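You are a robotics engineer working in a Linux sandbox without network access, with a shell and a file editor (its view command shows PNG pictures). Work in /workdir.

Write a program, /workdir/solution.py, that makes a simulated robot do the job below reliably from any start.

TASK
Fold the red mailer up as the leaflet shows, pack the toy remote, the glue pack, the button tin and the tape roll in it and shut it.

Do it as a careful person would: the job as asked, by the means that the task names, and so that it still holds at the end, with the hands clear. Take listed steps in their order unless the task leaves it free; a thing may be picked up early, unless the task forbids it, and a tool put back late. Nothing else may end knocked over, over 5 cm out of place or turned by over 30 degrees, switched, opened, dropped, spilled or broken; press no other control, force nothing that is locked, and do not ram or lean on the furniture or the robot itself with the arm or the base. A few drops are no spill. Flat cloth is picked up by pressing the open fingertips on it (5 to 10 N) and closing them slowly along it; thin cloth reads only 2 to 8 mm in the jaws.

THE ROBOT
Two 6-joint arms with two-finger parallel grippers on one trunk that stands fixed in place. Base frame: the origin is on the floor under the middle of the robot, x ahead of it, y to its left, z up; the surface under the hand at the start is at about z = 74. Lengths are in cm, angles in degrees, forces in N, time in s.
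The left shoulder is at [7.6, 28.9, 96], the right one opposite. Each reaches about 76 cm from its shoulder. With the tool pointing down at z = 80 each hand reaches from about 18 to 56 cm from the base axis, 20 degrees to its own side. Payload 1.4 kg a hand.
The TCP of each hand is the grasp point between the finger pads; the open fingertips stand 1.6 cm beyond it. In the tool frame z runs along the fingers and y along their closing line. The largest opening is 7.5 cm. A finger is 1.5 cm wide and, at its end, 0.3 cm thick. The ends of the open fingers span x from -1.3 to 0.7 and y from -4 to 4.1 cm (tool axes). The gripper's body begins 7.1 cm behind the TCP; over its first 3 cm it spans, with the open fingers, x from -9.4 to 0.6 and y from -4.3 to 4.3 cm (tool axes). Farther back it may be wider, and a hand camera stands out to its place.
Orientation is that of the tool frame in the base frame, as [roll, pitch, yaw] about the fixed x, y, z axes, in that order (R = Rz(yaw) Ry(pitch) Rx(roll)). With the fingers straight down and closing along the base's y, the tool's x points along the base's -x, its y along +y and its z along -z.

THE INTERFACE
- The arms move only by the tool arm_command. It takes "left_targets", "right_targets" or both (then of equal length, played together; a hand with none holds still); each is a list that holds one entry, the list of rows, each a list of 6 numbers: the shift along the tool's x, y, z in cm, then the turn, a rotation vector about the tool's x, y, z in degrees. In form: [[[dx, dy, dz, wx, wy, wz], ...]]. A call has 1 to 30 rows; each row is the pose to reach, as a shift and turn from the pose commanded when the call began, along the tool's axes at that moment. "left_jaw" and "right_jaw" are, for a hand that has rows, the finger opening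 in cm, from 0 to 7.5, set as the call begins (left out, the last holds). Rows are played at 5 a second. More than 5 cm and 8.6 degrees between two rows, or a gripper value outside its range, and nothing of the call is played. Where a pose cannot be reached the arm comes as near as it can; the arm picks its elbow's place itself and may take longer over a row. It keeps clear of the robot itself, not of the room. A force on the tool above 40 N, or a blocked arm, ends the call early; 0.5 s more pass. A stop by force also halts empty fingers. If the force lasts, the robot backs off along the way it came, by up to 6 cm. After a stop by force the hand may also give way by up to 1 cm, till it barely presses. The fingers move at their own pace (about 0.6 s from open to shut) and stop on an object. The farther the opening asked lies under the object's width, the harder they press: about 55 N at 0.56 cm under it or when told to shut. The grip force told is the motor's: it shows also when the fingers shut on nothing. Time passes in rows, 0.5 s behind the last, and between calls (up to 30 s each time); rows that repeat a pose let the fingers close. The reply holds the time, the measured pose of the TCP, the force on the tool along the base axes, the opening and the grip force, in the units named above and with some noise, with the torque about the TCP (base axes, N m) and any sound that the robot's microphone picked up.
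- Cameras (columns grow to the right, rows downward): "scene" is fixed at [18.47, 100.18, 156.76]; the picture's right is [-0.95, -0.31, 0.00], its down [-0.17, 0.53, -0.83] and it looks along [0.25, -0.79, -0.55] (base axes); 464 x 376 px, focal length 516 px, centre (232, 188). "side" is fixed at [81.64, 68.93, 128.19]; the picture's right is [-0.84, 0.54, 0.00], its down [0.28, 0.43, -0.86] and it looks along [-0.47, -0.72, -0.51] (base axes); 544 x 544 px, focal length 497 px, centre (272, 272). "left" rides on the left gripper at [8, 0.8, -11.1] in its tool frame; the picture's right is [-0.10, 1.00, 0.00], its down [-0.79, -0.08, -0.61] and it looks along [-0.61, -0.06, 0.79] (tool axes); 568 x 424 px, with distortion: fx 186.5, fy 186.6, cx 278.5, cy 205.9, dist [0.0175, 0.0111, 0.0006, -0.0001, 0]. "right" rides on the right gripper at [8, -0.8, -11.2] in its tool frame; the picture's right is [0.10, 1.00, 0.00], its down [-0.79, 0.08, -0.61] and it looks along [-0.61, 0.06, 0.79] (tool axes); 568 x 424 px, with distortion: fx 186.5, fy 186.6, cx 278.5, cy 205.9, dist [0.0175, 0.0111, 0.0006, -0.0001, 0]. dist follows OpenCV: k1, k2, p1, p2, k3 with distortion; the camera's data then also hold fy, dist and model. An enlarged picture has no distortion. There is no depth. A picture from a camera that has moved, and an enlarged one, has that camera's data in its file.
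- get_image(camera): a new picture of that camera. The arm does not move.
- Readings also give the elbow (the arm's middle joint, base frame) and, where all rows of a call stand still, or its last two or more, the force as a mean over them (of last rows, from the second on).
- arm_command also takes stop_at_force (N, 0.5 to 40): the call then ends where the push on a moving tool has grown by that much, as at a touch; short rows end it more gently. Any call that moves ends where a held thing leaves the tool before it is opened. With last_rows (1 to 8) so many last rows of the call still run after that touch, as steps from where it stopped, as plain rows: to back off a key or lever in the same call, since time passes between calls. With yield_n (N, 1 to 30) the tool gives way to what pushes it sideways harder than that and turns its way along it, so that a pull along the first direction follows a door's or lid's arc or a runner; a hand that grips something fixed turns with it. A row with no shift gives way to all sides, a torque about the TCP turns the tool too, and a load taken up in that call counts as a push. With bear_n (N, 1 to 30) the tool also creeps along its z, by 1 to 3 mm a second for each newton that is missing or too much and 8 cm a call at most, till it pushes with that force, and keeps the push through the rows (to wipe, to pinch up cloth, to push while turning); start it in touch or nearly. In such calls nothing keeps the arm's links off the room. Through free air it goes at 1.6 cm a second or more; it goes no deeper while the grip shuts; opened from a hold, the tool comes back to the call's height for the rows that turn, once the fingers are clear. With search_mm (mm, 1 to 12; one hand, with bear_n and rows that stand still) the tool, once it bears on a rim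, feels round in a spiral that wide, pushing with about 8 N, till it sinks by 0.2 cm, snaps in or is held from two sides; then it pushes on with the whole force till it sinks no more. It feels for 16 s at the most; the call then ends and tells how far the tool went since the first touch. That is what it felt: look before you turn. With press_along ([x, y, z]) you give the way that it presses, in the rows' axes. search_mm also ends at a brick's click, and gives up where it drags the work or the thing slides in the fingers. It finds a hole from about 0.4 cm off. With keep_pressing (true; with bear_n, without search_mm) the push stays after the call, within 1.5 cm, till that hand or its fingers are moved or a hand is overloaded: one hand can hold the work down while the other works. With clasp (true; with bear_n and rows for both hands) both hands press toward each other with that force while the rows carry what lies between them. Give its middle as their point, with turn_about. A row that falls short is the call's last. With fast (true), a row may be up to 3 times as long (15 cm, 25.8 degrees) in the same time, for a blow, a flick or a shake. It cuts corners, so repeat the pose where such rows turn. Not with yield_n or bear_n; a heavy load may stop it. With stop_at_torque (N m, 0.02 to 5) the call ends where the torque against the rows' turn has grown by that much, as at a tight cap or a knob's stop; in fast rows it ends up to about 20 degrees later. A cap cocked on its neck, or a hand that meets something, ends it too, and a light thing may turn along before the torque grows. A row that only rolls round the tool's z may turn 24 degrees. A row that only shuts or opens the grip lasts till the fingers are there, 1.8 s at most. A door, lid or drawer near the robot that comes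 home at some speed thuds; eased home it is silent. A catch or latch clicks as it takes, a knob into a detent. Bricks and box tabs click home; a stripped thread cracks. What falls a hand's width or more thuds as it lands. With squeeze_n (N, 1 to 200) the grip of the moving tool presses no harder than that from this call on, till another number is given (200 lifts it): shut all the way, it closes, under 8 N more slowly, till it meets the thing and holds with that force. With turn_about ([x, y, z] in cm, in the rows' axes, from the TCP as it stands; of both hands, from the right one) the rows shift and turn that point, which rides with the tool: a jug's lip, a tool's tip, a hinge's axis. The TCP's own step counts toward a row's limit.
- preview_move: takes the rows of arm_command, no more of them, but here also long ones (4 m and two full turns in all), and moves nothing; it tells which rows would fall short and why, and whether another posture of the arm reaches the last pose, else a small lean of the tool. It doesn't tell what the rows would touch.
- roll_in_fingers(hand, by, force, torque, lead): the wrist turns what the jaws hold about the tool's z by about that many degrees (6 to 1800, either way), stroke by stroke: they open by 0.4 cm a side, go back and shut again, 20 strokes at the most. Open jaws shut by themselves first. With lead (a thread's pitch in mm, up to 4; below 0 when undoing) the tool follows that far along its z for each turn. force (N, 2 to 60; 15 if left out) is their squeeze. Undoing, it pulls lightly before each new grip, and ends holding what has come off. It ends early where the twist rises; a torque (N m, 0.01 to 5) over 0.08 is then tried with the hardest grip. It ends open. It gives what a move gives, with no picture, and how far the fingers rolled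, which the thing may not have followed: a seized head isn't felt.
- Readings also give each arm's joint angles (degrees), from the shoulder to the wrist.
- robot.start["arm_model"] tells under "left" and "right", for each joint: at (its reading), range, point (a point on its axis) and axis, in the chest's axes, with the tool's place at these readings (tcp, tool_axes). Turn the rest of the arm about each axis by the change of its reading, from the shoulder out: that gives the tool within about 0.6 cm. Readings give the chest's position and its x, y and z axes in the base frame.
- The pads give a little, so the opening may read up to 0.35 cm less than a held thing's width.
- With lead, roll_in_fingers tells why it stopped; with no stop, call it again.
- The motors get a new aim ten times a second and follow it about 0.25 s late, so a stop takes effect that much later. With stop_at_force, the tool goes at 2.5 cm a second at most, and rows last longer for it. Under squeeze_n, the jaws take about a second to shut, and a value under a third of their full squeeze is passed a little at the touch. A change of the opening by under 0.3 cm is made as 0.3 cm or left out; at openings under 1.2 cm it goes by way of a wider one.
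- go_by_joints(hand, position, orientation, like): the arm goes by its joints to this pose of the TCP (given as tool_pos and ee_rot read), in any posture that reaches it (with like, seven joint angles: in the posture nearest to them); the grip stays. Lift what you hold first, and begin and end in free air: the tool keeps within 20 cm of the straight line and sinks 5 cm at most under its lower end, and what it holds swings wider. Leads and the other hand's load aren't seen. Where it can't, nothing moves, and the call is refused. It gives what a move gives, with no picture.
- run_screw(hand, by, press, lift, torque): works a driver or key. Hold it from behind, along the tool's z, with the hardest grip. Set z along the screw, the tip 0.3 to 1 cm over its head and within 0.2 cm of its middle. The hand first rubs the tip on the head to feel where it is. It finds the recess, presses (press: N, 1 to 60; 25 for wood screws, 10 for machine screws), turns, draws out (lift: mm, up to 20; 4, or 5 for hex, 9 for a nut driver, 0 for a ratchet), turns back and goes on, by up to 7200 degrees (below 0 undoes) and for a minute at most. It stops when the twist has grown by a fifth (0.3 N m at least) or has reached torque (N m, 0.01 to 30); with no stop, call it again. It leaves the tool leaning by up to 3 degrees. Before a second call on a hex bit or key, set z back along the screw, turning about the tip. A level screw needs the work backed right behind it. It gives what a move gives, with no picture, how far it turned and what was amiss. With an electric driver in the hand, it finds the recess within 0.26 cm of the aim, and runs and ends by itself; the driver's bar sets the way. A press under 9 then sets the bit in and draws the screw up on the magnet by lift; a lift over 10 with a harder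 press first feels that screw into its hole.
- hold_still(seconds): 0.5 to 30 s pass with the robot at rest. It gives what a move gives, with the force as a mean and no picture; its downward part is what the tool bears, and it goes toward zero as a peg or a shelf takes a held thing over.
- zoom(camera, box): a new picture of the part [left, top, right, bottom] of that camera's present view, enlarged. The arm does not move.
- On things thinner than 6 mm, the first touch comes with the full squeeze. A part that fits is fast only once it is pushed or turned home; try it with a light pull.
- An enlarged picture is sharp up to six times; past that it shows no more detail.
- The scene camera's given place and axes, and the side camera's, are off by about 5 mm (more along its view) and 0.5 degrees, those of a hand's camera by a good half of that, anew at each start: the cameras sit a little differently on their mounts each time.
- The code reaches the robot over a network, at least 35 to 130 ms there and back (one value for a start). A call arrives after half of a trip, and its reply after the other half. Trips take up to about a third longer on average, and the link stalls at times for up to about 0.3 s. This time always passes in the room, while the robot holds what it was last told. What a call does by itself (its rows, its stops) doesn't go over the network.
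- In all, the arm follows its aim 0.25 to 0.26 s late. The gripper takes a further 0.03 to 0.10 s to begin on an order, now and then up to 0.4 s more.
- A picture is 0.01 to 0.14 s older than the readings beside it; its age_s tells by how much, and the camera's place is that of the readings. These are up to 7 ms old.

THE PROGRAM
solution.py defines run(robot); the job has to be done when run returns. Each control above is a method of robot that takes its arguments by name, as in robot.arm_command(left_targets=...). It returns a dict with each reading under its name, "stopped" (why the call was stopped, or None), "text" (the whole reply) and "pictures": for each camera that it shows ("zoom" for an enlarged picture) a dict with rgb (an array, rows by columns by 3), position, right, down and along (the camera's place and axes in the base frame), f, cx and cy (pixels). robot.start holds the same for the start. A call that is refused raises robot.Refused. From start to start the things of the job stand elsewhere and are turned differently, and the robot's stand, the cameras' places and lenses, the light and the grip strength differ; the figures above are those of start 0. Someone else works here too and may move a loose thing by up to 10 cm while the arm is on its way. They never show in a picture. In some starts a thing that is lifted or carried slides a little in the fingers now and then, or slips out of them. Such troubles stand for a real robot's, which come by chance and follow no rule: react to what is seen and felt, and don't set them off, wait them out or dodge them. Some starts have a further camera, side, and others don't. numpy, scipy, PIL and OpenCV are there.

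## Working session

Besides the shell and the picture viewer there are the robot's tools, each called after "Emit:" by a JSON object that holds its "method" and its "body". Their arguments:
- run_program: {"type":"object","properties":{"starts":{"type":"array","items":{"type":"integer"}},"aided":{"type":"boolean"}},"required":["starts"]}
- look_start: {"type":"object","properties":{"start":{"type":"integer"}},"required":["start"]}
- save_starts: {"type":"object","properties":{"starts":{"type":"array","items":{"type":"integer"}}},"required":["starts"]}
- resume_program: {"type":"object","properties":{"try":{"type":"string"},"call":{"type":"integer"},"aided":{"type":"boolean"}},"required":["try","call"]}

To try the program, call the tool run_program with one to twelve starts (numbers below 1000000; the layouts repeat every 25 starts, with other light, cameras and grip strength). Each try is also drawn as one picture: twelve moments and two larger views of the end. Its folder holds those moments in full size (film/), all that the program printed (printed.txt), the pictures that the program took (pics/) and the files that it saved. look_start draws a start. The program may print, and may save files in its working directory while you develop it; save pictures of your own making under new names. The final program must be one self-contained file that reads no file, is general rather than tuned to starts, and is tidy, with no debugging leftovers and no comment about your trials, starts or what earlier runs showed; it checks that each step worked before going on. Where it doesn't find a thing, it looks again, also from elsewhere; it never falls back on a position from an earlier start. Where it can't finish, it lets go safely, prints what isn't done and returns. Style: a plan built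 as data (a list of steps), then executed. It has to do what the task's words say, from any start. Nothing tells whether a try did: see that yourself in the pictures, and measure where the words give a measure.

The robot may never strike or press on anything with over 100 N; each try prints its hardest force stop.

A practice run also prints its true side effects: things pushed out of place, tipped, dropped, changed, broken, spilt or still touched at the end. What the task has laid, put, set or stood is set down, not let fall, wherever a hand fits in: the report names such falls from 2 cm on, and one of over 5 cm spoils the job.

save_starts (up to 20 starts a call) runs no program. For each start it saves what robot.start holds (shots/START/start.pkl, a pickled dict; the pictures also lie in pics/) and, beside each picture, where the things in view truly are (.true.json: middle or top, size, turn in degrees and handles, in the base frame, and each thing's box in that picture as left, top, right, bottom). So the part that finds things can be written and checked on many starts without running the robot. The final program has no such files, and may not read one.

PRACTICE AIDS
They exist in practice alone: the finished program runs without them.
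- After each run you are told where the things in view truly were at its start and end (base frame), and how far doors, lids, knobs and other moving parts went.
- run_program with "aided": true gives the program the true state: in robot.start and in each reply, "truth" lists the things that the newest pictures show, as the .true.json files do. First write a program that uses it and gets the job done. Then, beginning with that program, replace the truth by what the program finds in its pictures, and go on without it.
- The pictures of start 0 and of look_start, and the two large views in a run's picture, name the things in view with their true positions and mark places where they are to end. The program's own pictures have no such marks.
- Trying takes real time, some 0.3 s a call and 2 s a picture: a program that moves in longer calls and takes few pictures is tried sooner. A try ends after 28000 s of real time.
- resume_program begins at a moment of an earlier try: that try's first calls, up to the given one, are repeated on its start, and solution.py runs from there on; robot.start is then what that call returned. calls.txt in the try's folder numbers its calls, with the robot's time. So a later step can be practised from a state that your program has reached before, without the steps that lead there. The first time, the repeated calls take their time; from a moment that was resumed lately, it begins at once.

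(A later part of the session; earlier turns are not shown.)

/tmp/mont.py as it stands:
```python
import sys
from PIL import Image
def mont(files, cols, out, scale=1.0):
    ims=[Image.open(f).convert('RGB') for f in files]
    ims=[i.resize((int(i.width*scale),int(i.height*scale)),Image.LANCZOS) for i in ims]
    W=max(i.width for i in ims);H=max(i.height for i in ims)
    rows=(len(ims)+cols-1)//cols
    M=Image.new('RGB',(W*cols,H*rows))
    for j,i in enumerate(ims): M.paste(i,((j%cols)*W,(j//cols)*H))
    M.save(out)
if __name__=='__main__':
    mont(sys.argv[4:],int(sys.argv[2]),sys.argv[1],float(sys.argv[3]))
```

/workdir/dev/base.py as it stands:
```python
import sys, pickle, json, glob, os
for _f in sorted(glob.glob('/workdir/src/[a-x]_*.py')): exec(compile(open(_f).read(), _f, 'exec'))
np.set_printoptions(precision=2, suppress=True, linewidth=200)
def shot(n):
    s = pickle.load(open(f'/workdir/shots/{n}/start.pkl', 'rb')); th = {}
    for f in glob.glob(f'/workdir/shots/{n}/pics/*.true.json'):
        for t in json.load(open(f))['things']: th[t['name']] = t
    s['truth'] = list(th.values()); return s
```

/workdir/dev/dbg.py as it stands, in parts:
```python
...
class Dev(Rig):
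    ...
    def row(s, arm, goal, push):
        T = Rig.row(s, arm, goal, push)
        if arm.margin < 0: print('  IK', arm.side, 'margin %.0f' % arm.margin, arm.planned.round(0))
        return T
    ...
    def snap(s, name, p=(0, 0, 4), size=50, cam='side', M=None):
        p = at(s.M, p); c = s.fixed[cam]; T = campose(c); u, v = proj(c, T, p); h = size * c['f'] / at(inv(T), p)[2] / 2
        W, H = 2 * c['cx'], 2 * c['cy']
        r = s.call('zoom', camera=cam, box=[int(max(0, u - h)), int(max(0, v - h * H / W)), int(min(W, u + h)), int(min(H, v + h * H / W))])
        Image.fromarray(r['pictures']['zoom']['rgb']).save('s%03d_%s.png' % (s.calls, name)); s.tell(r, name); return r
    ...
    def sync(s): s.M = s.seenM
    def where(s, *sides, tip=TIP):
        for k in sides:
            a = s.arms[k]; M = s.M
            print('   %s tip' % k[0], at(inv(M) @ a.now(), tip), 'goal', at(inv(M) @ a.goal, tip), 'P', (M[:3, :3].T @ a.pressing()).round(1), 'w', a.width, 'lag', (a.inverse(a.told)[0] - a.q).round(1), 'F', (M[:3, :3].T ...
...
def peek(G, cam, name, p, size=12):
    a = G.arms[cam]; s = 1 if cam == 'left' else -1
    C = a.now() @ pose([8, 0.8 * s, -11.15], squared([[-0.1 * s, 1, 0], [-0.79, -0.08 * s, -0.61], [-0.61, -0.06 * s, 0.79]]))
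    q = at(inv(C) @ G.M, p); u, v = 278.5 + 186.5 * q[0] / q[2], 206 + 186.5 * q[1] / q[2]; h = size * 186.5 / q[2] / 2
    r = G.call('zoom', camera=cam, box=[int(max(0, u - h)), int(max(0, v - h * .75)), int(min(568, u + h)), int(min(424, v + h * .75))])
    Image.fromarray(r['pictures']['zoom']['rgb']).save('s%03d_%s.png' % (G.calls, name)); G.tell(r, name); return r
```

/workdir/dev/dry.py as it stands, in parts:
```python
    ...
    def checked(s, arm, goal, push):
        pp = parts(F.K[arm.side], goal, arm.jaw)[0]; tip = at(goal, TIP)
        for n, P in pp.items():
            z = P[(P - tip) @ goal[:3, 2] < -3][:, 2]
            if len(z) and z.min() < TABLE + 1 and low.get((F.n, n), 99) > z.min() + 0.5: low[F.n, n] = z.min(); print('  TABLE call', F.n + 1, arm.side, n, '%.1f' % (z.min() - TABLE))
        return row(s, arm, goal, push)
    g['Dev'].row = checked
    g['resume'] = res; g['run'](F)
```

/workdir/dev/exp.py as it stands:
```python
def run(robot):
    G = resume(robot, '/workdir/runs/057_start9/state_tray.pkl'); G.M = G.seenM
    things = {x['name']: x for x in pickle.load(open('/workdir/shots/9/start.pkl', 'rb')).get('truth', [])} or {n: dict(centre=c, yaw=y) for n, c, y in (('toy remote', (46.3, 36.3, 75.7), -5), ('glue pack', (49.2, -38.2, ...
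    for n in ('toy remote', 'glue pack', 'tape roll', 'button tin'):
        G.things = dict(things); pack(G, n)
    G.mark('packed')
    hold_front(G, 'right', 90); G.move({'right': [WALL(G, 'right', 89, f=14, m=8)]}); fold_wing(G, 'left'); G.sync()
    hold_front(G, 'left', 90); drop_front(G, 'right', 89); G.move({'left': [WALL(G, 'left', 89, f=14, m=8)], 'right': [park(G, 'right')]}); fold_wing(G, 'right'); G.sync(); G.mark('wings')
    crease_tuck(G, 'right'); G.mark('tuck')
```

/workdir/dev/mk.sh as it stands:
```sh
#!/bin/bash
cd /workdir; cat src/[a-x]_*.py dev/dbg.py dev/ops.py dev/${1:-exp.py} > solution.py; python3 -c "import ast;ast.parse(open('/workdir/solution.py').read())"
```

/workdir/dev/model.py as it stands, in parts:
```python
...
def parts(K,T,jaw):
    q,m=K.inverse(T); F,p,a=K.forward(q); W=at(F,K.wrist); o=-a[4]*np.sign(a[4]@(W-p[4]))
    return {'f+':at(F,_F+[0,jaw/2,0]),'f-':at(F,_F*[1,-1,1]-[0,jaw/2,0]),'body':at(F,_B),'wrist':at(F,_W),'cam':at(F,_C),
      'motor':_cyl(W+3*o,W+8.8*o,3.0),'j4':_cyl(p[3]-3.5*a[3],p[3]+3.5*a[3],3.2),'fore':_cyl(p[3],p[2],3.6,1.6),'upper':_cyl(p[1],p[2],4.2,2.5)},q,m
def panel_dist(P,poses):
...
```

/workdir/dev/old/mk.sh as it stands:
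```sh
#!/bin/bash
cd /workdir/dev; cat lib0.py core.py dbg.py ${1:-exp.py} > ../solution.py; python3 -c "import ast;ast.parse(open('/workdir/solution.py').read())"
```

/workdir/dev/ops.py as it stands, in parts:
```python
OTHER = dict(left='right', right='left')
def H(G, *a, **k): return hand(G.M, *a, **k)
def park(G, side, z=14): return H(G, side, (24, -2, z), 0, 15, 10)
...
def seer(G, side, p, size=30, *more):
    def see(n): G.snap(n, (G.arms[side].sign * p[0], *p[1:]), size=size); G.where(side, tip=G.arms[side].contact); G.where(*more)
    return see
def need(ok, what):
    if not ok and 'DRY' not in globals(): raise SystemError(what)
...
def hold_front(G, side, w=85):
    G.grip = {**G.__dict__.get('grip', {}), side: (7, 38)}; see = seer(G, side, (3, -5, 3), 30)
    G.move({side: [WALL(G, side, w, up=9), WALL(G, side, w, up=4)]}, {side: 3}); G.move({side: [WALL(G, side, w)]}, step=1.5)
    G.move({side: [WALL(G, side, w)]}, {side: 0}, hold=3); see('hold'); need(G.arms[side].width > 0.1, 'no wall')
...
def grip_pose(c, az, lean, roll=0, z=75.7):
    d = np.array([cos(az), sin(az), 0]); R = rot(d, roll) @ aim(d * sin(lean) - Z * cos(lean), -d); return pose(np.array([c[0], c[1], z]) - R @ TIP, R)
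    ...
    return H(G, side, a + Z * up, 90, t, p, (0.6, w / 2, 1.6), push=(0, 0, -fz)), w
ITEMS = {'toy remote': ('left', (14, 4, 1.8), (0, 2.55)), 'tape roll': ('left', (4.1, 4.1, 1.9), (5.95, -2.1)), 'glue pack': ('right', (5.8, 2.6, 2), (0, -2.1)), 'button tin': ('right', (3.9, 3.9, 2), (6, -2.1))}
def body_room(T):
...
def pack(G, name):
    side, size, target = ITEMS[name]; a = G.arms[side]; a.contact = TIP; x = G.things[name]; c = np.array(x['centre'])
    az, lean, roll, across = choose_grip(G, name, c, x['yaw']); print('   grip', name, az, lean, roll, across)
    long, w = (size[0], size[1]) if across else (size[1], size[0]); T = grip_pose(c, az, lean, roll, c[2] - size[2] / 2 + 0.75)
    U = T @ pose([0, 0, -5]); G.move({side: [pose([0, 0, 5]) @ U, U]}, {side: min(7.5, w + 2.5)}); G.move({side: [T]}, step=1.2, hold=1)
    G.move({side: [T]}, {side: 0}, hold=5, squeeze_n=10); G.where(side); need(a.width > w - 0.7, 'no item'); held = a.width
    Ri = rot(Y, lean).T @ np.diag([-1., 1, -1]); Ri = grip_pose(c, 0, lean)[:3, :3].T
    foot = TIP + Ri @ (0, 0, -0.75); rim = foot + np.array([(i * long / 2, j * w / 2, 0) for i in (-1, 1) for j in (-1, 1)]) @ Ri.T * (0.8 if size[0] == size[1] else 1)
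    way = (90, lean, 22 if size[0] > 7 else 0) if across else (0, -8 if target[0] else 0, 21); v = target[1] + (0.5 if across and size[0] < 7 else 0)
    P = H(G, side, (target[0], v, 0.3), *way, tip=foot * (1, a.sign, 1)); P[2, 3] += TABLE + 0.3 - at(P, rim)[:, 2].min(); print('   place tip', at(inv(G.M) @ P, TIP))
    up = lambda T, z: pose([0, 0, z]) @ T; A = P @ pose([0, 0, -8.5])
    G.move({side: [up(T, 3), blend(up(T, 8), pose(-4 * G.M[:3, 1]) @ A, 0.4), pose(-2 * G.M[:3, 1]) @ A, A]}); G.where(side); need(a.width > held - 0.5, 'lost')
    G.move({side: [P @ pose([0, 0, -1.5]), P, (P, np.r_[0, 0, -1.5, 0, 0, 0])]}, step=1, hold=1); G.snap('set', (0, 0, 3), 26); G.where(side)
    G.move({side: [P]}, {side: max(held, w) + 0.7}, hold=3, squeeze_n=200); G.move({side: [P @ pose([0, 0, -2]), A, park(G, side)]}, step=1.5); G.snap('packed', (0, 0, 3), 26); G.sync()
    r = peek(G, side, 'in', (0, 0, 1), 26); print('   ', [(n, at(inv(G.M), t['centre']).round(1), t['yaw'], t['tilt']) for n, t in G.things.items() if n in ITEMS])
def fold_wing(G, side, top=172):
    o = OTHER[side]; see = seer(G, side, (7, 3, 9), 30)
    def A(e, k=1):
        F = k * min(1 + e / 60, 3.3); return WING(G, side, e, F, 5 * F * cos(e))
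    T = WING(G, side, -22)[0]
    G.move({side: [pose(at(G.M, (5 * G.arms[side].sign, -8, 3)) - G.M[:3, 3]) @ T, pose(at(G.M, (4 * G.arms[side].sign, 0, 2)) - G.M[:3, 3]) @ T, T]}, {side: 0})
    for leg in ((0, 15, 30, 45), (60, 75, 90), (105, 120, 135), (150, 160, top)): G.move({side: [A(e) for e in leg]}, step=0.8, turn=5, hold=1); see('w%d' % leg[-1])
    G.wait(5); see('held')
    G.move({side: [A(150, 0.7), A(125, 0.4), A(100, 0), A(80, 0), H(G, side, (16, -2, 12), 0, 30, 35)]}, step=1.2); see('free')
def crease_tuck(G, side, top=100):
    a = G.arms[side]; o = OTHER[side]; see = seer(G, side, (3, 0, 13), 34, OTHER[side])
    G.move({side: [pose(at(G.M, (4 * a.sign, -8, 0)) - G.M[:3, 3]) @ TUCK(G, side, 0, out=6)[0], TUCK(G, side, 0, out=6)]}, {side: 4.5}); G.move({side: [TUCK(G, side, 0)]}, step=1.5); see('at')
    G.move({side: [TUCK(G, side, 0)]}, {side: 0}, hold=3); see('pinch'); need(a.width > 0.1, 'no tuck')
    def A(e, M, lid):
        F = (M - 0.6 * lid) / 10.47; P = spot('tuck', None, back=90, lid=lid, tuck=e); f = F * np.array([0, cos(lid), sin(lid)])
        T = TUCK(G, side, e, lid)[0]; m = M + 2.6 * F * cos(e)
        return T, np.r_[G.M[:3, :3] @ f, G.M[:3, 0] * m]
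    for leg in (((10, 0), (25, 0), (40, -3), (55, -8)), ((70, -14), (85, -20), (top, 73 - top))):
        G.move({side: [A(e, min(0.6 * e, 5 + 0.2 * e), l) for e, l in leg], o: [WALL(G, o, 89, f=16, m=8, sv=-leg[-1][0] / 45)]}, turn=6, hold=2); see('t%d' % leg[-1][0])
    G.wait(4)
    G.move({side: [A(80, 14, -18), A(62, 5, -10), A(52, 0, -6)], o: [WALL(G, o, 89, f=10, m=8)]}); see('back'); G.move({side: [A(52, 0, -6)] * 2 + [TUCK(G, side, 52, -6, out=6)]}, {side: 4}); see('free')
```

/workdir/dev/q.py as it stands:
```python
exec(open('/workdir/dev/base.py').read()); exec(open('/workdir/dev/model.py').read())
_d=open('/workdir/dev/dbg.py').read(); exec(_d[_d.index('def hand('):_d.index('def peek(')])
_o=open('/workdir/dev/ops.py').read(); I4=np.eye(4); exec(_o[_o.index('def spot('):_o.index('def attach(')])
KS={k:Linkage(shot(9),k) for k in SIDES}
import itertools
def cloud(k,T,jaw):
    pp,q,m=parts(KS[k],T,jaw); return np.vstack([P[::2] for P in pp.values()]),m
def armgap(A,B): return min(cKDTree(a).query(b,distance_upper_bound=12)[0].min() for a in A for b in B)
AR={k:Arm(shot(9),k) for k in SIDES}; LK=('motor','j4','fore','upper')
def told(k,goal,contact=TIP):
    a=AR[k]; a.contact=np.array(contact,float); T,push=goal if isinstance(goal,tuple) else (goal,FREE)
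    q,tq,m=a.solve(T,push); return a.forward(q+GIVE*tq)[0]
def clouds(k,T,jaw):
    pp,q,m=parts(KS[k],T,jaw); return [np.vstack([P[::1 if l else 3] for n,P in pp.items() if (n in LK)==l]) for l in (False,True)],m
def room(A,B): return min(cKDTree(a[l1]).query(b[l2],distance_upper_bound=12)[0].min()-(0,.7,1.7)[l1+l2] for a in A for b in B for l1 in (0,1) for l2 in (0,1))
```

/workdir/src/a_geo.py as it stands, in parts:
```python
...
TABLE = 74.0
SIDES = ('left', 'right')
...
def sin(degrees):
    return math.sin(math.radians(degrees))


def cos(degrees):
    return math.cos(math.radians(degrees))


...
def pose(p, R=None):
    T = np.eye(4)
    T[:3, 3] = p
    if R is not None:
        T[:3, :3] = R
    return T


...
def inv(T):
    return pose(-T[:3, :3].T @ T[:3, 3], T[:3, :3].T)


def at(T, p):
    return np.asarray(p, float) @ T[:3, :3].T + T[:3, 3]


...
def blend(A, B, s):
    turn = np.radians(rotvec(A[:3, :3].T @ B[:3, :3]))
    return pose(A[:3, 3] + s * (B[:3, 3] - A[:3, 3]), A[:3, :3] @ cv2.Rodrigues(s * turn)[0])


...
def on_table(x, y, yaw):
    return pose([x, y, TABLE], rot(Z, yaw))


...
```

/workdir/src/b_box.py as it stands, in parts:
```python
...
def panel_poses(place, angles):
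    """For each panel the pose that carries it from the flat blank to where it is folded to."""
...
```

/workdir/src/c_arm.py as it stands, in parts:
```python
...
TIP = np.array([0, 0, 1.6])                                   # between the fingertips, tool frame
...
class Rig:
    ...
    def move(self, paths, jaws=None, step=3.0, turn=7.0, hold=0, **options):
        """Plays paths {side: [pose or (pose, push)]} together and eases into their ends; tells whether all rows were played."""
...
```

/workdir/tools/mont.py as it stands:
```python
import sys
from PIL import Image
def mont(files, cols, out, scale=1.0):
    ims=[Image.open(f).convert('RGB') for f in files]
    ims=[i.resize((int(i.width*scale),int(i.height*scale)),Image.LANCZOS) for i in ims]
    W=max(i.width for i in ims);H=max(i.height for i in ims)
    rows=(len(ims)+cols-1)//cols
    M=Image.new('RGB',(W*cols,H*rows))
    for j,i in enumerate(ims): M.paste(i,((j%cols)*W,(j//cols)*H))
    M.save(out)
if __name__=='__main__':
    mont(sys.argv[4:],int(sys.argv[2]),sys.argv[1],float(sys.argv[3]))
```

```bash
cd /workdir; python3 - <<'E'
import re
s=open('dev/dry.py').read()
s=s.replace("""        return row(s, arm, goal, push)
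""","""        shape = s.__dict__.get('shape')
        if shape:
            poses = panel_poses(s.M, shape); load = s.__dict__.get('carry', {}).get(arm.side)
            if load is not None: pp['load'] = at(goal, load)
            for n, P in pp.items():
                if n == 'upper': continue
                for pn, d in panel_dist(P, poses).items():
                    if d < float(os.environ.get('BOX', 0.8)) and d < low.get((F.n, n, pn), 9) - 0.3 and pn not in s.__dict__.get('touch', ()): low[F.n, n, pn] = d; print('  BOX call', F.n + 1, arm.side, n, pn, '%.1f' % d, 'tip', at(inv(s.M), tip).round(1))
        return row(s, arm, goal, push)
""")
open('dev/dry.py','w').write(s)
s=open('dev/ops.py').read()
old=s[s.index("    G.move({side: [up(T, 3), blend(up(T, 8)"):s.index("    G.move({side: [P @ pose([0, 0, -1.5]), P,")]
new="""    G.carry = {side: np.vstack([rim, rim + Ri @ (0, 0, size[2]), (rim + rim[[1, 3, 0, 2]]) / 2])}; gate = lambda u: pose(at(G.M, (a.sign * u, -5, 10)) - at(A, TIP)) @ A
    G.move({side: [up(T, 3), up(T, 8), gate(26), gate(target[0] + 6), pose(-2 * G.M[:3, 1]) @ A, A]}); G.where(side); need(a.width > held - 0.5, 'lost')
"""
s=s.replace(old,new)
s=s.replace("G.move({side: [P @ pose([0, 0, -2]), A, park(G, side)]}, step=1.5); G.snap('packed'","G.carry = {}; G.move({side: [P @ pose([0, 0, -2]), A]}, step=1.5); G.move({side: [gate(target[0] + 6), park(G, side)]}); G.snap('packed'")
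s+="""
TRAY = {'front': 90, 'back': 90, **{f'{k} {n}': e for k in SIDES for n, e in (('front ear', 90), ('back ear', 90), ('outer', 90), ('top', 82), ('inner', 98))}}
"""
open('dev/ops.py','w').write(s)
s=open('dev/exp.py').read()
s=s.replace("G.M = G.seenM\n","G.M = G.seenM; G.shape = dict(TRAY)\n",1)
s=s.replace("fold_wing(G, 'left'); G.sync()","G.touch = ('front',); fold_wing(G, 'left'); G.sync()")
open('dev/exp.py','w').write(s)
s=open('dev/ops.py').read()
s=s.replace("""    for leg in ((0, 15, 30, 45), (60, 75, 90)""","""    G.touch = ('front', side + ' wing'); G.shape[side + ' wing'] = 90
    for leg in ((0, 15, 30, 45), (60, 75, 90)""")
s=s.replace("""H(G, side, (16, -2, 12), 0, 30, 35)]}, step=1.2); see('free')""","""H(G, side, (16, -2, 12), 0, 30, 35)]}, step=1.2); see('free'); G.touch = ('front',)""")
s=s.replace("""    a = G.arms[side]; o = OTHER[side]; see = seer(G, side, (3, 0, 13), 34, OTHER[side])
""","""    a = G.arms[side]; o = OTHER[side]; see = seer(G, side, (3, 0, 13), 34, OTHER[side]); G.touch = ('front', 'tuck', 'lid')
""")
open('dev/ops.py','w').write(s)
E
bash dev/mk.sh; GAP=3 python3 dev/dry.py 9 | grep -E "IK|ARMS|Error|BODY|TABLE|BOX|mark|grip"
```

```text
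   grip toy remote -5 0 0 True
  BOX call 208 left load floor 0.7 tip [0.  2.  2.4]
  BOX call 208 left load floor 0.0 tip [0.  2.3 1.7]
  BOX call 210 left load floor 0.0 tip [0.  2.3 1.7]
   grip glue pack -40 21 0 False
  BOX call 219 right load front 0.5 tip [-0.  -4.4  7.1]
  BOX call 219 right f+ front 0.6 tip [-0.  -4.1  6.2]
  BOX call 219 right f- front 0.6 tip [-0.  -4.1  6.2]
  BOX call 219 right load front 0.0 tip [-0.  -4.1  6.2]
  BOX call 219 right load floor 0.7 tip [-0.  -2.4  1.8]
  BOX call 219 right f+ floor 0.5 tip [ 0.  -2.1  1. ]
  BOX call 219 right f+ front 0.3 tip [ 0.  -2.1  1. ]
  BOX call 219 right f- floor 0.5 tip [ 0.  -2.1  1. ]
  BOX call 219 right f- front 0.3 tip [ 0.  -2.1  1. ]
  BOX call 219 right load floor 0.0 tip [ 0.  -2.1  1. ]
  BOX call 221 right f+ floor 0.5 tip [ 0.  -2.1  1. ]
  BOX call 221 right f+ front 0.3 tip [ 0.  -2.1  1. ]
  BOX call 221 right f- floor 0.5 tip [ 0.  -2.1  1. ]
  BOX call 221 right f- front 0.3 tip [ 0.  -2.1  1. ]
  BOX call 221 right load floor 0.0 tip [ 0.  -2.1  1. ]
  BOX call 222 right f+ front 0.4 tip [-0.  -2.5  2. ]
  BOX call 222 right f- front 0.4 tip [-0.  -2.5  2. ]
   grip tape roll 15.890144443108912 21 0 False
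  BOX call 230 left load front 0.6 tip [-4.9 -4.4  7.3]
  BOX call 230 left f+ front 0.7 tip [-5.1 -4.   6.3]
  BOX call 230 left f- front 0.7 tip [-5.1 -4.   6.3]
  BOX call 230 left load front 0.1 tip [-5.1 -4.   6.3]
  BOX call 230 left load floor 0.7 tip [-5.7 -2.4  2. ]
  BOX call 230 left f+ floor 0.7 tip [-5.9 -2.1  1.3]
  BOX call 230 left f- floor 0.7 tip [-5.9 -2.1  1.3]
  BOX call 230 left f- front 0.4 tip [-5.9 -2.1  1.3]
  BOX call 230 left f- lid 0.8 tip [-5.9 -2.1  1.3]
  BOX call 230 left load floor 0.0 tip [-5.9 -2.1  1.3]
  BOX call 232 left f+ floor 0.7 tip [-5.9 -2.1  1.3]
  BOX call 232 left f+ front 0.4 tip [-5.9 -2.1  1.3]
  BOX call 232 left f- floor 0.7 tip [-5.9 -2.1  1.3]
  BOX call 232 left f- front 0.4 tip [-5.9 -2.1  1.3]
  BOX call 232 left f- lid 0.8 tip [-5.9 -2.1  1.3]
  BOX call 232 left load floor 0.0 tip [-5.9 -2.1  1.3]
  BOX call 233 left f+ front 0.5 tip [-5.7 -2.5  2.2]
  BOX call 233 left f- front 0.4 tip [-5.7 -2.5  2.2]
   grip button tin -4.061522677310569 21 0 False
  BOX call 241 right load front 0.5 tip [ 5.  -4.4  7.3]
  BOX call 241 right f+ front 0.7 tip [ 5.1 -4.   6.3]
  BOX call 241 right f- front 0.7 tip [ 5.1 -4.   6.3]
  BOX call 241 right load front 0.0 tip [ 5.1 -4.   6.3]
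  BOX call 241 right load floor 0.7 tip [ 5.8 -2.4  1.9]
  BOX call 241 right f+ floor 0.7 tip [ 5.9 -2.1  1.3]
  BOX call 241 right f+ lid 0.8 tip [ 5.9 -2.1  1.3]
  BOX call 241 right f- floor 0.7 tip [ 5.9 -2.1  1.3]
  BOX call 241 right load floor 0.0 tip [ 5.9 -2.1  1.3]
  BOX call 243 right f+ floor 0.7 tip [ 5.9 -2.1  1.3]
  BOX call 243 right f+ front 0.4 tip [ 5.9 -2.1  1.3]
  BOX call 243 right f+ lid 0.8 tip [ 5.9 -2.1  1.3]
  BOX call 243 right f- floor 0.7 tip [ 5.9 -2.1  1.3]
  BOX call 243 right f- front 0.4 tip [ 5.9 -2.1  1.3]
  BOX call 243 right load floor 0.0 tip [ 5.9 -2.1  1.3]
  BOX call 244 right f+ front 0.4 tip [ 5.8 -2.5  2.2]
  BOX call 244 right f- front 0.4 tip [ 5.8 -2.5  2.2]
== mark packed call 248
  BOX call 250 right f- right top 0.6 tip [ 6.5 -5.4  3.9]
  BOX call 250 right f- right inner 0.5 tip [ 6.5 -5.4  3.9]
  BOX call 251 right f- right top 0.5 tip [ 6.5 -5.4  3.7]
  BOX call 251 right f- right inner 0.5 tip [ 6.5 -5.4  3.7]
  BOX call 253 right f+ front 0.0 tip [ 6.5 -5.4  3.7]
  BOX call 253 right f+ right top 0.5 tip [ 6.5 -5.4  3.7]
  BOX call 253 right f+ right inner 0.5 tip [ 6.5 -5.4  3.7]
  BOX call 253 right f- front 0.0 tip [ 6.5 -5.4  3.7]
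  BOX call 253 right f- right top 0.5 tip [ 6.5 -5.4  3.7]
  BOX call 253 right f- right inner 0.5 tip [ 6.5 -5.4  3.7]
  BOX call 254 left f- left wing 0.2 tip [-16.9   4.6  12.4]
  BOX call 261 left f+ lid 0.6 tip [-7.   4.3 10.5]
  BOX call 261 left f- lid 0.6 tip [-7.   4.3 10.5]
  BOX call 261 left f+ lid 0.0 tip [-6.7  4.8 10.4]
  BOX call 261 left f- lid 0.1 tip [-6.7  4.8 10.4]
  BOX call 261 left f+ tuck 0.8 tip [-6.4  5.5 10.2]
  BOX call 261 left f- tuck 0.8 tip [-6.4  5.5 10.2]
  BOX call 265 left f+ lid 0.1 tip [-6.7  4.7 10.3]
  BOX call 265 left f- lid 0.2 tip [-6.7  4.7 10.3]
  BOX call 268 left f+ left top 0.6 tip [-6.5 -5.4  3.9]
  BOX call 268 left f+ left inner 0.5 tip [-6.5 -5.4  3.9]
  BOX call 269 left f+ left top 0.5 tip [-6.5 -5.4  3.7]
  BOX call 269 left f+ left inner 0.5 tip [-6.5 -5.4  3.7]
  BOX call 271 right f+ right top 0.5 tip [ 6.5 -5.5  3.7]
  BOX call 271 right f+ right inner 0.5 tip [ 6.5 -5.5  3.7]
  BOX call 271 right f- right top 0.5 tip [ 6.5 -5.5  3.7]
  BOX call 271 right f- right inner 0.5 tip [ 6.5 -5.5  3.7]
  BOX call 272 right f+ right top 0.5 tip [ 6.5 -5.5  3.7]
  BOX call 272 right f+ right inner 0.5 tip [ 6.5 -5.5  3.7]
  BOX call 272 right f- right top 0.5 tip [ 6.5 -5.5  3.7]
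  BOX call 272 right f- right inner 0.5 tip [ 6.5 -5.5  3.7]
  BOX call 273 left f+ left top 0.5 tip [-6.5 -5.4  3.7]
  BOX call 273 left f+ left inner 0.5 tip [-6.5 -5.4  3.7]
  BOX call 273 left f- left top 0.5 tip [-6.5 -5.4  3.7]
  BOX call 273 left f- left inner 0.5 tip [-6.5 -5.4  3.7]
  BOX call 281 right f+ lid 0.6 tip [ 7.   4.3 10.5]
  BOX call 281 right f- lid 0.6 tip [ 7.   4.3 10.5]
  BOX call 281 right f+ lid 0.1 tip [ 6.7  4.8 10.4]
  BOX call 281 right f- lid 0.0 tip [ 6.7  4.8 10.4]
  BOX call 281 right f- tuck 0.8 tip [ 6.4  5.5 10.2]
  BOX call 281 right f+ tuck 0.8 tip [ 6.4  5.5 10.2]
  BOX call 285 right f+ lid 0.2 tip [ 6.7  4.7 10.3]
  BOX call 285 right f- lid 0.2 tip [ 6.7  4.7 10.3]
== mark wings call 287
  BOX call 293 left f+ left top 0.5 tip [-6.5 -5.5  3.7]
  BOX call 293 left f+ left inner 0.5 tip [-6.5 -5.5  3.7]
  BOX call 293 left f- left top 0.5 tip [-6.5 -5.5  3.7]
  BOX call 293 left f- left inner 0.5 tip [-6.5 -5.5  3.7]
  BOX call 295 left f+ left top 0.5 tip [-6.5 -5.5  3.7]
  BOX call 295 left f+ left inner 0.5 tip [-6.5 -5.5  3.7]
  BOX call 295 left f- left top 0.5 tip [-6.5 -5.5  3.7]
  BOX call 295 left f- left inner 0.5 tip [-6.5 -5.5  3.7]
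  BOX call 295 right body right wing 0.7 tip [ 5.5  7.1 16.5]
  BOX call 295 right f+ right wing 0.4 tip [ 5.5  7.5 16.2]
  BOX call 295 right body right wing 0.3 tip [ 5.5  7.5 16.2]
  BOX call 295 right f+ right wing 0.1 tip [ 5.5  7.7 16. ]
  BOX call 298 left f+ left top 0.5 tip [-6.5 -5.5  3.7]
  BOX call 298 left f+ left inner 0.5 tip [-6.5 -5.5  3.7]
  BOX call 298 left f- left top 0.5 tip [-6.5 -5.5  3.7]
  BOX call 298 left f- left inner 0.5 tip [-6.5 -5.5  3.7]
== mark tuck call 302
```

```bash
cd /workdir; cat > /tmp/p1.py <<'E'
exec(open('/workdir/dev/q.py').read())
class G: M=on_table(38,0,-90); arms=AR
exec(open('/workdir/dev/ops.py').read())
poses=panel_poses(G.M,TRAY); del poses['floor']
def best(side,u,size,spin,tilt,pitches,lean,zs,vs,w,long):
    a=AR[side]; Ri=grip_pose((0,0),0,lean)[:3,:3].T; foot=TIP+Ri@(0,0,-.75)
    if size=='round': ring=np.array([(long/2*cos(t),w/2*sin(t),0) for t in range(0,360,30)])
    else: ring=np.array([(i*long/2,j*w/2,0) for i in (-1,0,1) for j in (-1,0,1)])
    rim=foot+ring@Ri.T; load=np.vstack([rim,rim+Ri@(0,0,2)])
    for z in zs:
        row=[]
        for p in pitches:
            b=(-1,)
            for v in vs:
                P=H(G,side,(u,v,z),spin,tilt,p,tip=foot*(1,a.sign,1)); pp=parts(KS[side],P,w)[0]; pp['load']=at(P,load); pp.pop('upper')
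                d=min([(d,n,pn) for n,Q in pp.items() for pn,d in panel_dist(Q,poses).items()]+[(3,'','')]); b=max(b,(round(d[0],2),round(v,1),d[1],d[2]))
            row.append('p%d %s'%(p,b))
        print(side,u,'z',z,*row)
best('right',6,'round',0,-8,(15,21,27),21,(8,6.3,4.5,2.5,0.4),np.arange(-4.5,0.6,0.3),3.9,3.9)
best('right',0,'box',0,0,(15,21,27),21,(8,6.3,4.5,2.5,0.4),np.arange(-4.5,0.6,0.3),5.8,2.6)
best('left',0,'box',90,0,(16,22,28),0,(8,6.3,4.5,2.5,0.4),np.arange(-2,3.6,0.3),4,14)
E
python3 /tmp/p1.py
```

```text
right 6 z 8 p15 (1.97, np.float64(-4.5), 'load', 'front') p21 (1.97, np.float64(-3.6), 'load', 'front') p27 (2.01, np.float64(-2.4), 'f+', 'tuck')
right 6 z 6.3 p15 (0.65, np.float64(-3.0), 'f+', 'lid') p21 (0.98, np.float64(-2.4), 'load', 'front') p27 (1.41, np.float64(-1.8), 'f+', 'lid')
right 6 z 4.5 p15 (0.35, np.float64(-2.7), 'f+', 'lid') p21 (0.9, np.float64(-2.4), 'load', 'front') p27 (1.36, np.float64(-1.8), 'load', 'front')
right 6 z 2.5 p15 (0.31, np.float64(-3.0), 'load', 'front') p21 (0.9, np.float64(-2.4), 'f+', 'front') p27 (1.11, np.float64(-1.5), 'f+', 'lid')
right 6 z 0.4 p15 (0.13, np.float64(-3.0), 'f+', 'front') p21 (0.39, np.float64(-1.8), 'f+', 'lid') p27 (0.51, np.float64(-0.9), 'f+', 'lid')
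right 0 z 8 p15 (2.23, np.float64(-4.5), 'load', 'front') p21 (2.13, np.float64(-3.3), 'f-', 'tuck') p27 (2.33, np.float64(-2.7), 'load', 'front')
right 0 z 6.3 p15 (0.85, np.float64(-3.3), 'load', 'front') p21 (1.31, np.float64(-2.7), 'load', 'front') p27 (1.88, np.float64(-2.1), 'load', 'front')
right 0 z 4.5 p15 (0.82, np.float64(-3.0), 'f-', 'lid') p21 (1.25, np.float64(-2.7), 'load', 'front') p27 (1.71, np.float64(-2.1), 'load', 'front')
right 0 z 2.5 p15 (0.77, np.float64(-3.0), 'motor', 'tuck') p21 (0.93, np.float64(-2.1), 'f-', 'lid') p27 (1.24, np.float64(-1.5), 'f-', 'front')
right 0 z 0.4 p15 (0.16, np.float64(-3.0), 'f+', 'front') p21 (0.6, np.float64(-1.8), 'f-', 'front') p27 (0.71, np.float64(-0.9), 'f-', 'front')
left 0 z 8 p16 (3, np.float64(0.1), '', '') p22 (3, np.float64(0.4), '', '') p28 (3, np.float64(0.4), '', '')
left 0 z 6.3 p16 (2.91, np.float64(0.1), 'f-', 'front') p22 (2.95, np.float64(0.4), 'f-', 'front') p28 (2.78, np.float64(0.7), 'load', 'lid')
left 0 z 4.5 p16 (2.39, np.float64(0.4), 'f-', 'front') p22 (2.34, np.float64(1.0), 'f-', 'front') p28 (1.95, np.float64(1.3), 'f-', 'front')
left 0 z 2.5 p16 (1.69, np.float64(1.3), 'motor', 'tuck') p22 (1.47, np.float64(1.9), 'f-', 'front') p28 (0.96, np.float64(2.5), 'f-', 'right inner')
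left 0 z 0.4 p16 (0.69, np.float64(1.9), 'f-', 'right inner') p22 (0.69, np.float64(2.5), 'f-', 'right inner') p28 (0.38, np.float64(3.1), 'load', 'back')
```

```bash
cd /workdir; python3 - <<'E'
s=open('dev/ops.py').read()
a=s.index("    way = (90, lean, 22 if size[0] > 7"); b=s.index("    r = peek(G, side, 'in'")
s=s[:a]+"""    way = (90, lean, 22 if size[0] > 7 else 0) if across else (0, -8 if target[0] else 0, 21); u, v = target
    def P(v, z, u=u):
        P = H(G, side, (u, v, z), *way, tip=foot * (1, a.sign, 1)); P[2, 3] += TABLE + z - at(P, rim)[:, 2].min(); return P
    up = lambda T, z: pose([0, 0, z]) @ T; vs = (-0.5, 0.4, 1.6, v) if across else (-3.8, -2.5, -2.4, v)
    G.carry = {side: np.vstack([rim, rim + Ri @ (0, 0, size[2]), (rim + rim[[1, 3, 0, 2]]) / 2])}
    G.move({side: [up(T, 3), up(T, 8), P(-6, 9, 26), P(-5, 9, u + 5), P(vs[0], 8.5)]}); G.where(side); need(a.width > held - 0.5, 'lost')
    G.move({side: [P(vs[1], 6.3), P(vs[2], 2.5), P(v, 0.7), P(v, 0.3), (P(v, 0.3), np.r_[0, 0, -1.5, 0, 0, 0])]}, step=1, hold=1); G.snap('set', (0, 0, 3), 26); G.where(side)
    G.move({side: [P(v, 0.3)]}, {side: max(held, w) + 0.7}, hold=3, squeeze_n=200); G.carry = {}
    G.move({side: [P((v + vs[2]) / 2, 2.5), P(vs[1], 6.3), P(vs[0], 8.5)]}, step=1.5); G.move({side: [P(-5, 9, u + 5), P(-6, 9, 24), park(G, side)]}); G.snap('packed', (0, 0, 3), 26); G.sync()
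"""+s[b:]
s=s.replace("(5.95, -2.1)","(5.95, -1.95)").replace("(0, -2.1)","(0, -1.9)").replace("(6, -2.1)","(6, -1.95)")
s=s.replace("G.__dict__.get('grip', {}), side: (7, 38)}","G.__dict__.get('grip', {}), side: (7, 38)}")
open('dev/ops.py','w').write(s)
E
bash dev/mk.sh; GAP=3 BOX=0.5 python3 dev/dry.py 9 | grep -E "IK|ARMS|Error|BODY|TABLE|BOX|mark|grip" | grep -v floor | head -30
```

```text
   grip toy remote -5 0 0 True
   grip glue pack -40 21 0 False
  BOX call 219 right f+ front 0.5 tip [-0.  -1.9  1. ]
  BOX call 219 right f- front 0.5 tip [-0.  -1.9  1. ]
  BOX call 221 right f+ front 0.5 tip [-0.  -1.9  1. ]
  BOX call 221 right f- front 0.5 tip [-0.  -1.9  1. ]
   grip tape roll 15.890144443108912 21 0 False
   grip button tin -4.061522677310569 21 0 False
  BOX call 241 right f+ front 0.5 tip [ 5.9 -1.9  1.3]
  BOX call 243 right f+ front 0.5 tip [ 5.9 -1.9  1.3]
== mark packed call 248
  BOX call 250 right f- right top 0.5 tip [ 6.5 -5.4  3.7]
  BOX call 250 right f- right inner 0.5 tip [ 6.5 -5.4  3.7]
  BOX call 251 right f- right top 0.5 tip [ 6.5 -5.4  3.7]
  BOX call 251 right f- right inner 0.5 tip [ 6.5 -5.4  3.7]
  BOX call 253 right f+ front 0.0 tip [ 6.5 -5.4  3.7]
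  BOX call 253 right f+ right top 0.5 tip [ 6.5 -5.4  3.7]
  BOX call 253 right f+ right inner 0.5 tip [ 6.5 -5.4  3.7]
  BOX call 253 right f- front 0.0 tip [ 6.5 -5.4  3.7]
  BOX call 253 right f- right top 0.5 tip [ 6.5 -5.4  3.7]
  BOX call 253 right f- right inner 0.5 tip [ 6.5 -5.4  3.7]
  BOX call 254 left f- left wing 0.2 tip [-16.9   4.6  12.4]
  BOX call 261 left f+ lid 0.0 tip [-6.7  4.8 10.4]
  BOX call 261 left f- lid 0.1 tip [-6.7  4.8 10.4]
  BOX call 265 left f+ lid 0.1 tip [-6.7  4.7 10.3]
  BOX call 265 left f- lid 0.2 tip [-6.7  4.7 10.3]
  BOX call 268 left f+ left top 0.5 tip [-6.5 -5.4  3.7]
  BOX call 268 left f+ left inner 0.5 tip [-6.5 -5.4  3.7]
  BOX call 269 left f+ left top 0.5 tip [-6.5 -5.4  3.7]
  BOX call 269 left f+ left inner 0.5 tip [-6.5 -5.4  3.7]
```

Emit:
{"method": "resume_program", "body": {"try": "057_start9", "call": 203, "aided": true}}

```text
start 9: the program ran to its end; ended at 531 s after 99 calls; force stops 0; side effects: mailer front is still touched; picture: runs/059_start9/film.png
truly, at the start (base frame, cm): red mailer middle [42.2, 4.6, 74.1], turned -92.0 degrees; toy remote middle [46.3, 36.3, 75.7], turned -5.0 degrees; red mailer inside top [42.6, 4.6, 74.3], turned -92.0 degrees; glue pack middle [49.2, -38.2, 75.8], turned -130.0 degrees; button tin middle [39.8, -32.4, 75.8], turned -122.0 degrees; tape roll middle [33.4, 37.8, 75.7], turned 83.0 degrees; red mailer right front ear middle [33.6, -8.0, 74.1], turned to -0.0 degrees (shut 90.0, open 0.0); red mailer right wall top middle [41.7, -12.4, 74.1], turned to 0.0 degrees (shut 90.0, open 0.0); red mailer right outer wall middle [41.8, -9.2, 74.1], turned to -0.0 degrees (shut 90.0, open 0.0); red mailer right inner wall middle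 [41.5, -15.6, 74.1], turned to 0.0 degrees (shut 90.0, open 0.0); red mailer left front ear middle [34.5, 17.7, 74.1], turned to -0.0 degrees (shut 90.0, open 0.0); red mailer front wall middle [34.0, 4.9, 74.1], turned to -0.0 degrees (shut 90.0, open 0.0); red mailer right back ear middle [50.0, -8.6, 74.1], turned to 0.0 degrees (shut 90.0, open 0.0); red mailer left outer wall middle [42.7, 18.3, 74.1], turned to -0.0 degrees (shut 90.0, open 0.0); red mailer left wall top middle [42.8, 21.6, 74.1], turned to 0.0 degrees (shut 90.0, open 0.0); red mailer left inner wall middle [42.9, 24.7, 74.1], turned to 0.0 degrees (shut 90.0, open 0.0)
truly, at the end (base frame, cm): red mailer middle [39.2, 2.3, 74.2], turned -81.0 degrees; toy remote middle [41.2, 2.5, 75.2], turned -80.0 degrees; red mailer inside top [39.5, 2.3, 74.3], turned -81.0 degrees; glue pack middle [36.4, 1.5, 75.3], turned -81.0 degrees; button tin middle [37.7, -4.3, 75.3], turned -111.0 degrees; tape roll middle [35.9, 7.9, 75.2], turned 76.0 degrees; red mailer left wall top middle [37.6, 12.7, 80.0], turned to 81.7 degrees (shut 90.0, open 0.0); red mailer left inner wall middle [37.6, 12.3, 77.2], turned to 97.5 degrees (shut 90.0, open 0.0); red mailer left outer wall middle [37.5, 13.0, 77.1], turned to 89.6 degrees (shut 90.0, open 0.0); red mailer front wall middle [33.8, 1.5, 77.0], turned to 89.2 degrees (shut 90.0, open 0.0); red mailer left back ear middle [40.6, 13.1, 76.9], turned to 89.5 degrees (shut 90.0, open 0.0); red mailer left lid wing middle [41.3, 12.0, 85.3], turned to 101.8 degrees (shut 90.0, open 0.0); red mailer right lid wing middle [44.1, -6.4, 85.3], turned to 100.2 degrees (shut 90.0, open 0.0); red mailer tuck flap middle [43.0, 2.9, 92.1], turned to 50.9 degrees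 (shut 90.0, open 0.0); red mailer back wall middle [44.5, 3.1, 77.1], turned to 89.1 degrees (shut 90.0, open 0.0); red mailer lid middle [44.8, 3.1, 85.2], turned to -1.0 degrees (shut 90.0, open 0.0)
truly, parts that move: red mailer right front ear turns from 90 (shut) to 0 (open) degrees: -0 at the start, -0 to 89.5 on the way, 89.5 at the end; red mailer right wall top turns from 90 (shut) to 0 (open) degrees: 0 at the start, 0 to 80.7 on the way, 80.7 at the end; red mailer right outer wall turns from 90 (shut) to 0 (open) degrees: -0 at the start, -0 to 89.6 on the way, 89.6 at the end; red mailer right inner wall turns from 90 (shut) to 0 (open) degrees: 0 at the start, 0 to 98.5 on the way, 98.5 at the end; red mailer left front ear turns from 90 (shut) to 0 (open) degrees: -0 at the start, -0 to 89.5 on the way, 89.5 at the end; red mailer front wall turns from 90 (shut) to 0 (open) degrees: -0 at the start, -0 to 91.1 on the way, 89.2 at the end; red mailer right back ear turns from 90 (shut) to 0 (open) degrees: 0 at the start, 0 to 89.5 on the way, 89.5 at the end; red mailer left outer wall turns from 90 (shut) to 0 (open) degrees: -0 at the start, -0 to 89.6 on the way, 89.6 at the end
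98 LW=102 RO=90 RT=81 RI=98 RW=100 (38.9, 2.1, 74.2, -83.0, 0)
   r tip [15.94 -1.96 12.01] goal [16. -2. 12.] P [ 0.8 -0.6  1.4] w 0.0 lag [-0.5 -1.  -1.   0.8 -1.  -0.6] F [-1.   0.2 -3.1]
== mark wings call 287
  [290 at] front=90 back=89 lid=-2 LBE=90 LO=90 LT=82 LI=98 LW=102 RW=100 (38.9, 2.1, 74.2, -83.0, 0)
   r tip [ 5.61  5.51 19.01] goal [ 5.5   5.4  19.02] P [-0.3 -0.1 -0.2] w 4.54 lag [ 0.6  1.3  0.8 -0.8  0.8  0.7] F [1.3 0.4 2.1]
   l tip [-6.43 -5.3   3.67] goal [-6.44 -5.47  3.72] P [ -1.2  -0.6 -11.5] w 0.25 lag [ 0.1  2.7  2.2  6.3  4.4 -0. ] F [ 0.1  1.9 10.9]
  [292 pinch] front=90 back=89 lid=-1 tuck=2 LBE=90 LO=90 LT=82 LI=98 LW=102 RW=100 (38.9, 2.1, 74.1, -83.0, 0)
   r tip [ 5.55  5.41 18.97] goal [ 5.5   5.4  19.02] P [-0.   0.   0.3] w 0.22 lag [ 0.5  1.2  0.8 -0.5  0.5  0.1] F [ 2.5 -0.7  2.7]
   l tip [-6.43 -5.29  3.66] goal [-6.44 -5.47  3.72] P [ -1.2  -0.7 -11.4] w 0.25 lag [ 0.1  2.7  2.2  6.3  4.4 -0. ] F [ 0.1  0.8 11.4]
  [294 t55] front=89 back=88 lid=-2 tuck=50 LBE=90 LO=90 LT=82 LI=98 LW=102 RW=100 (39.1, 2.3, 74.2, -81.0, 0)
   r tip [ 5.36  4.36 17.88] goal [ 5.5   4.96 18.09] P [-2.5  6.9 -2.2] w 0.22 lag [ 0.2  0.3  0.2 -4.7  3.3 -2.3] F [ 2.7 -0.4  3.2]
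   l tip [-6.39 -5.19  3.72] goal [-6.53 -5.46  3.72] P [ -1.   -1.9 -13.8] w 0.25 lag [0.4 3.1 3.1 8.4 4.1 0.7] F [-0.6  3.1 14.2]
  [296 t100] front=89 lid=-14 tuck=94 LBE=89 LO=90 LT=82 LI=98 LW=102 RT=81 RW=100 (39.2, 2.3, 74.1, -81.0, 0)
   r tip [ 5.45  7.52 15.96] goal [ 5.5   7.67 16.04] P [-1.8  7.6 -2. ] w 0.22 lag [-0.   1.2  0.  -0.7  4.6 -1.6] F [ 1.4 -3.   4.5]
   l tip [-6.45 -5.2   3.65] goal [-6.53 -5.46  3.72] P [ -1.   -2.9 -13.6] w 0.25 lag [ 0.6  3.3  3.2 10.1  2.8  1. ] F [ 0.4  4.2 13. ]
  [299 back] front=89 back=88 lid=-3 tuck=51 LBE=90 LO=90 LT=82 LI=98 LW=102 RW=100 (39.2, 2.3, 74.2, -81.0, 0)
   r tip [ 5.58  4.62 17.97] goal [ 5.5   4.62 18.17] P [-1.7  2.9 -2.2] w 0.22 lag [ 0.  -1.5 -1.1  0.7  0.4  0.7] F [ 0.3  0.1 -0.3]
   l tip [-6.5  -5.13  3.6 ] goal [-6.53 -5.46  3.72] P [-1.4 -1.1 -7.1] w 0.25 lag [0.2 1.4 1.5 5.2 2.4 0. ] F [0.5 0.2 6.4]
  [301 free] front=89 back=89 lid=-1 tuck=51 LBE=90 LO=90 LT=82 LI=98 LW=102 RW=100 (39.2, 2.3, 74.2, -81.0, 0)
   r tip [ 9.68  1.73 21.28] goal [ 9.74  1.57 21.12] P [ 0.6 -0.9  1.1] w 4.0 lag [-0.5 -1.2  1.3  0.5 -1.1 -0.6] F [-2.8  5.7 -0.3]
   l tip [-6.5  -5.13  3.6 ] goal [-6.53 -5.46  3.72] P [-1.4 -1.1 -7.1] w 0.25 lag [0.2 1.4 1.5 5.2 2.4 0. ] F [0.5 0.8 6.5]
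== mark tuck call 302
```

```bash
cd /workdir; grep -vE "^   [lr] tip" runs/059_start9/printed.txt | cut -c1-260 | sed -e 's/L[BF]E=9[0-9] //g; s/R[BF]E=9[0-9] //g; s/[LR][OTI]=[0-9]* //g' | head -50; ls runs/059_start9/*.png; python3 tools/mont.py /tmp/m.png 3 0.75 runs/059_start9/s246_in.png runs/059_start9/s2*_held.png runs/059_start9/s301_free.png runs/059_start9/s296_t100.png runs/059_start9/s245_packed.png
```

```text
   grip toy remote -5 0 0 True
  [209 set] front=90 back=89 (38.4, 1.9, 74.1, -85.0, 0)
  [213 packed] LW=1 (38.4, 1.9, 74.1, -85.0, 0)
  [214 in] LW=1 (38.4, 1.9, 74.1, -85.0, 0)
    [('toy remote', array([0.1, 2. , 1.2]), -84.0, 0), ('glue pack', array([40.9,  7.3,  1.8]), -130.0, 0), ('button tin', array([34.3, -1.6,  1.8]), -122.0, 0), ('tape roll', array([-36.2,  -1.9,   1.7]), 83.0, 0)]
   grip glue pack -40 21 0 False
  [220 set] front=90 back=89 (38.4, 1.9, 74.1, -85.0, 0)
  [224 packed] LW=1 (38.4, 1.9, 74.1, -85.0, 0)
  [225 in] LW=1 (38.4, 1.9, 74.1, -85.0, 0)
    [('toy remote', array([0.1, 2. , 1.2]), -84.0, 0), ('glue pack', array([ 0.3, -2.8,  1.3]), -84.0, 0), ('button tin', array([34.3, -1.6,  1.8]), -122.0, 0), ('tape roll', array([-36.2,  -1.9,   1.7]), 83.0, 0)]
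   grip tape roll 15.890144443108912 21 0 False
  [231 set] front=90 back=89 LW=1 (38.4, 1.9, 74.1, -85.0, 0)
  [235 packed] LW=1 (38.4, 1.9, 74.1, -85.0, 0)
  [236 in] LW=1 (38.4, 1.9, 74.1, -85.0, 0)
    [('toy remote', array([0.1, 2. , 1.2]), -84.0, 0), ('glue pack', array([ 0.3, -2.8,  1.3]), -84.0, 0), ('button tin', array([34.3, -1.6,  1.8]), -122.0, 0), ('tape roll', array([-6. , -2.5,  1.2]), 72.0, 0)]
   grip button tin -4.061522677310569 21 0 False
  [242 set] front=90 back=89 LW=1 (38.4, 1.9, 74.1, -85.0, 0)
  [246 packed] LW=1 (38.4, 1.9, 74.1, -85.0, 0)
  [247 in] LW=1 (38.4, 1.9, 74.1, -85.0, 0)
    [('toy remote', array([0.1, 2. , 1.2]), -84.0, 0), ('glue pack', array([ 0.3, -2.8,  1.3]), -84.0, 0), ('button tin', array([ 6.2, -2.4,  1.3]), -114.0, 0), ('tape roll', array([-6. , -2.5,  1.2]), 72.0, 0)]
== mark packed call 248
  [252 hold] front=90 back=89 LW=1 (38.5, 2.0, 74.2, -84.0, 0)
  [256 w45] front=91 LW=28 (38.5, 2.0, 74.4, -84.0, 3)
  [258 w90] front=91 LW=80 (38.5, 2.0, 74.4, -84.0, 2)
  [260 w135] front=89 lid=-3 LW=137 (38.7, 1.8, 74.1, -85.0, 0)
  [262 w172] front=89 lid=-5 LW=172 (38.7, 1.8, 74.1, -85.0, 0)
  [264 held] front=89 lid=-5 LW=172 (38.7, 1.8, 74.1, -85.0, 0)
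  [266 free] front=89 LW=102 (38.7, 1.8, 74.2, -85.0, 0)
  [270 hold] front=89 LW=102 (38.6, 1.9, 74.2, -85.0, 0)
  [276 w45] front=91 RW=28 (38.7, 1.9, 74.3, -84.0, 2)
  [278 w90] front=90 RW=74 (38.7, 1.9, 74.2, -84.0, 1)
  [280 w135] front=90 RW=123 (38.9, 2.1, 74.2, -83.0, 0)
  [282 w172] front=90 lid=-6 RW=169 (38.9, 2.1, 74.1, -83.0, 0)
  [284 held] front=90 lid=-6 RW=170 (38.9, 2.1, 74.1, -83.0, 0)
  [286 free] front=90 LW=102 RW=100 (38.9, 2.1, 74.2, -83.0, 0)
== mark wings call 287
  [290 at] front=90 back=89 lid=-2 LW=102 RW=100 (38.9, 2.1, 74.2, -83.0, 0)
  [292 pinch] front=90 back=89 lid=-1 tuck=2 LW=102 RW=100 (38.9, 2.1, 74.1, -83.0, 0)
  [294 t55] front=89 back=88 lid=-2 tuck=50 LW=102 RW=100 (39.1, 2.3, 74.2, -81.0, 0)
  [296 t100] front=89 lid=-14 tuck=94 LBE=89 LW=102 RW=100 (39.2, 2.3, 74.1, -81.0, 0)
  [299 back] front=89 back=88 lid=-3 tuck=51 LW=102 RW=100 (39.2, 2.3, 74.2, -81.0, 0)
  [301 free] front=89 back=89 lid=-1 tuck=51 LW=102 RW=100 (39.2, 2.3, 74.2, -81.0, 0)
== mark tuck call 302
runs/059_start9/film.png
runs/059_start9/s209_set.png
runs/059_start9/s213_packed.png
runs/059_start9/s214_in.png
runs/059_start9/s220_set.png
runs/059_start9/s224_packed.png
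runs/059_start9/s225_in.png
runs/059_start9/s231_set.png
runs/059_start9/s235_packed.png
runs/059_start9/s236_in.png
runs/059_start9/s242_set.png
runs/059_start9/s246_packed.png
runs/059_start9/s247_in.png
runs/059_start9/s252_hold.png
runs/059_start9/s256_w45.png
runs/059_start9/s258_w90.png
runs/059_start9/s260_w135.png
runs/059_start9/s262_w172.png
runs/059_start9/s264_held.png
runs/059_start9/s266_free.png
runs/059_start9/s270_hold.png
runs/059_start9/s276_w45.png
runs/059_start9/s278_w90.png
runs/059_start9/s280_w135.png
runs/059_start9/s282_w172.png
runs/059_start9/s284_held.png
runs/059_start9/s286_free.png
runs/059_start9/s290_at.png
runs/059_start9/s292_pinch.png
runs/059_start9/s294_t55.png
runs/059_start9/s296_t100.png
runs/059_start9/s299_back.png
runs/059_start9/s301_free.pngTraceback (most recent call last):
  File "/workdir/tools/mont.py", line 12, in <module>
    mont(sys.argv[4:],int(sys.argv[2]),sys.argv[1],float(sys.argv[3]))
    ~~~~^^^^^^^^^^^^^^^^^^^^^^^^^^^^^^^^^^^^^^^^^^^^^^^^^^^^^^^^^^^^^^
  File "/workdir/tools/mont.py", line 4, in mont
    ims=[Image.open(f).convert('RGB') for f in files]
         ~~~~~~~~~~^^^
    fp = builtins.open(filename, "rb")
FileNotFoundError: [Errno 2] No such file or directory: 'runs/059_start9/s246_in.png'
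```

```bash
cd /workdir; python3 tools/mont.py /tmp/m.png 3 0.75 runs/059_start9/s247_in.png runs/059_start9/s2*_held.png runs/059_start9/s301_free.png runs/059_start9/s296_t100.png runs/059_start9/s246_packed.png
```

```text
(no output)
```

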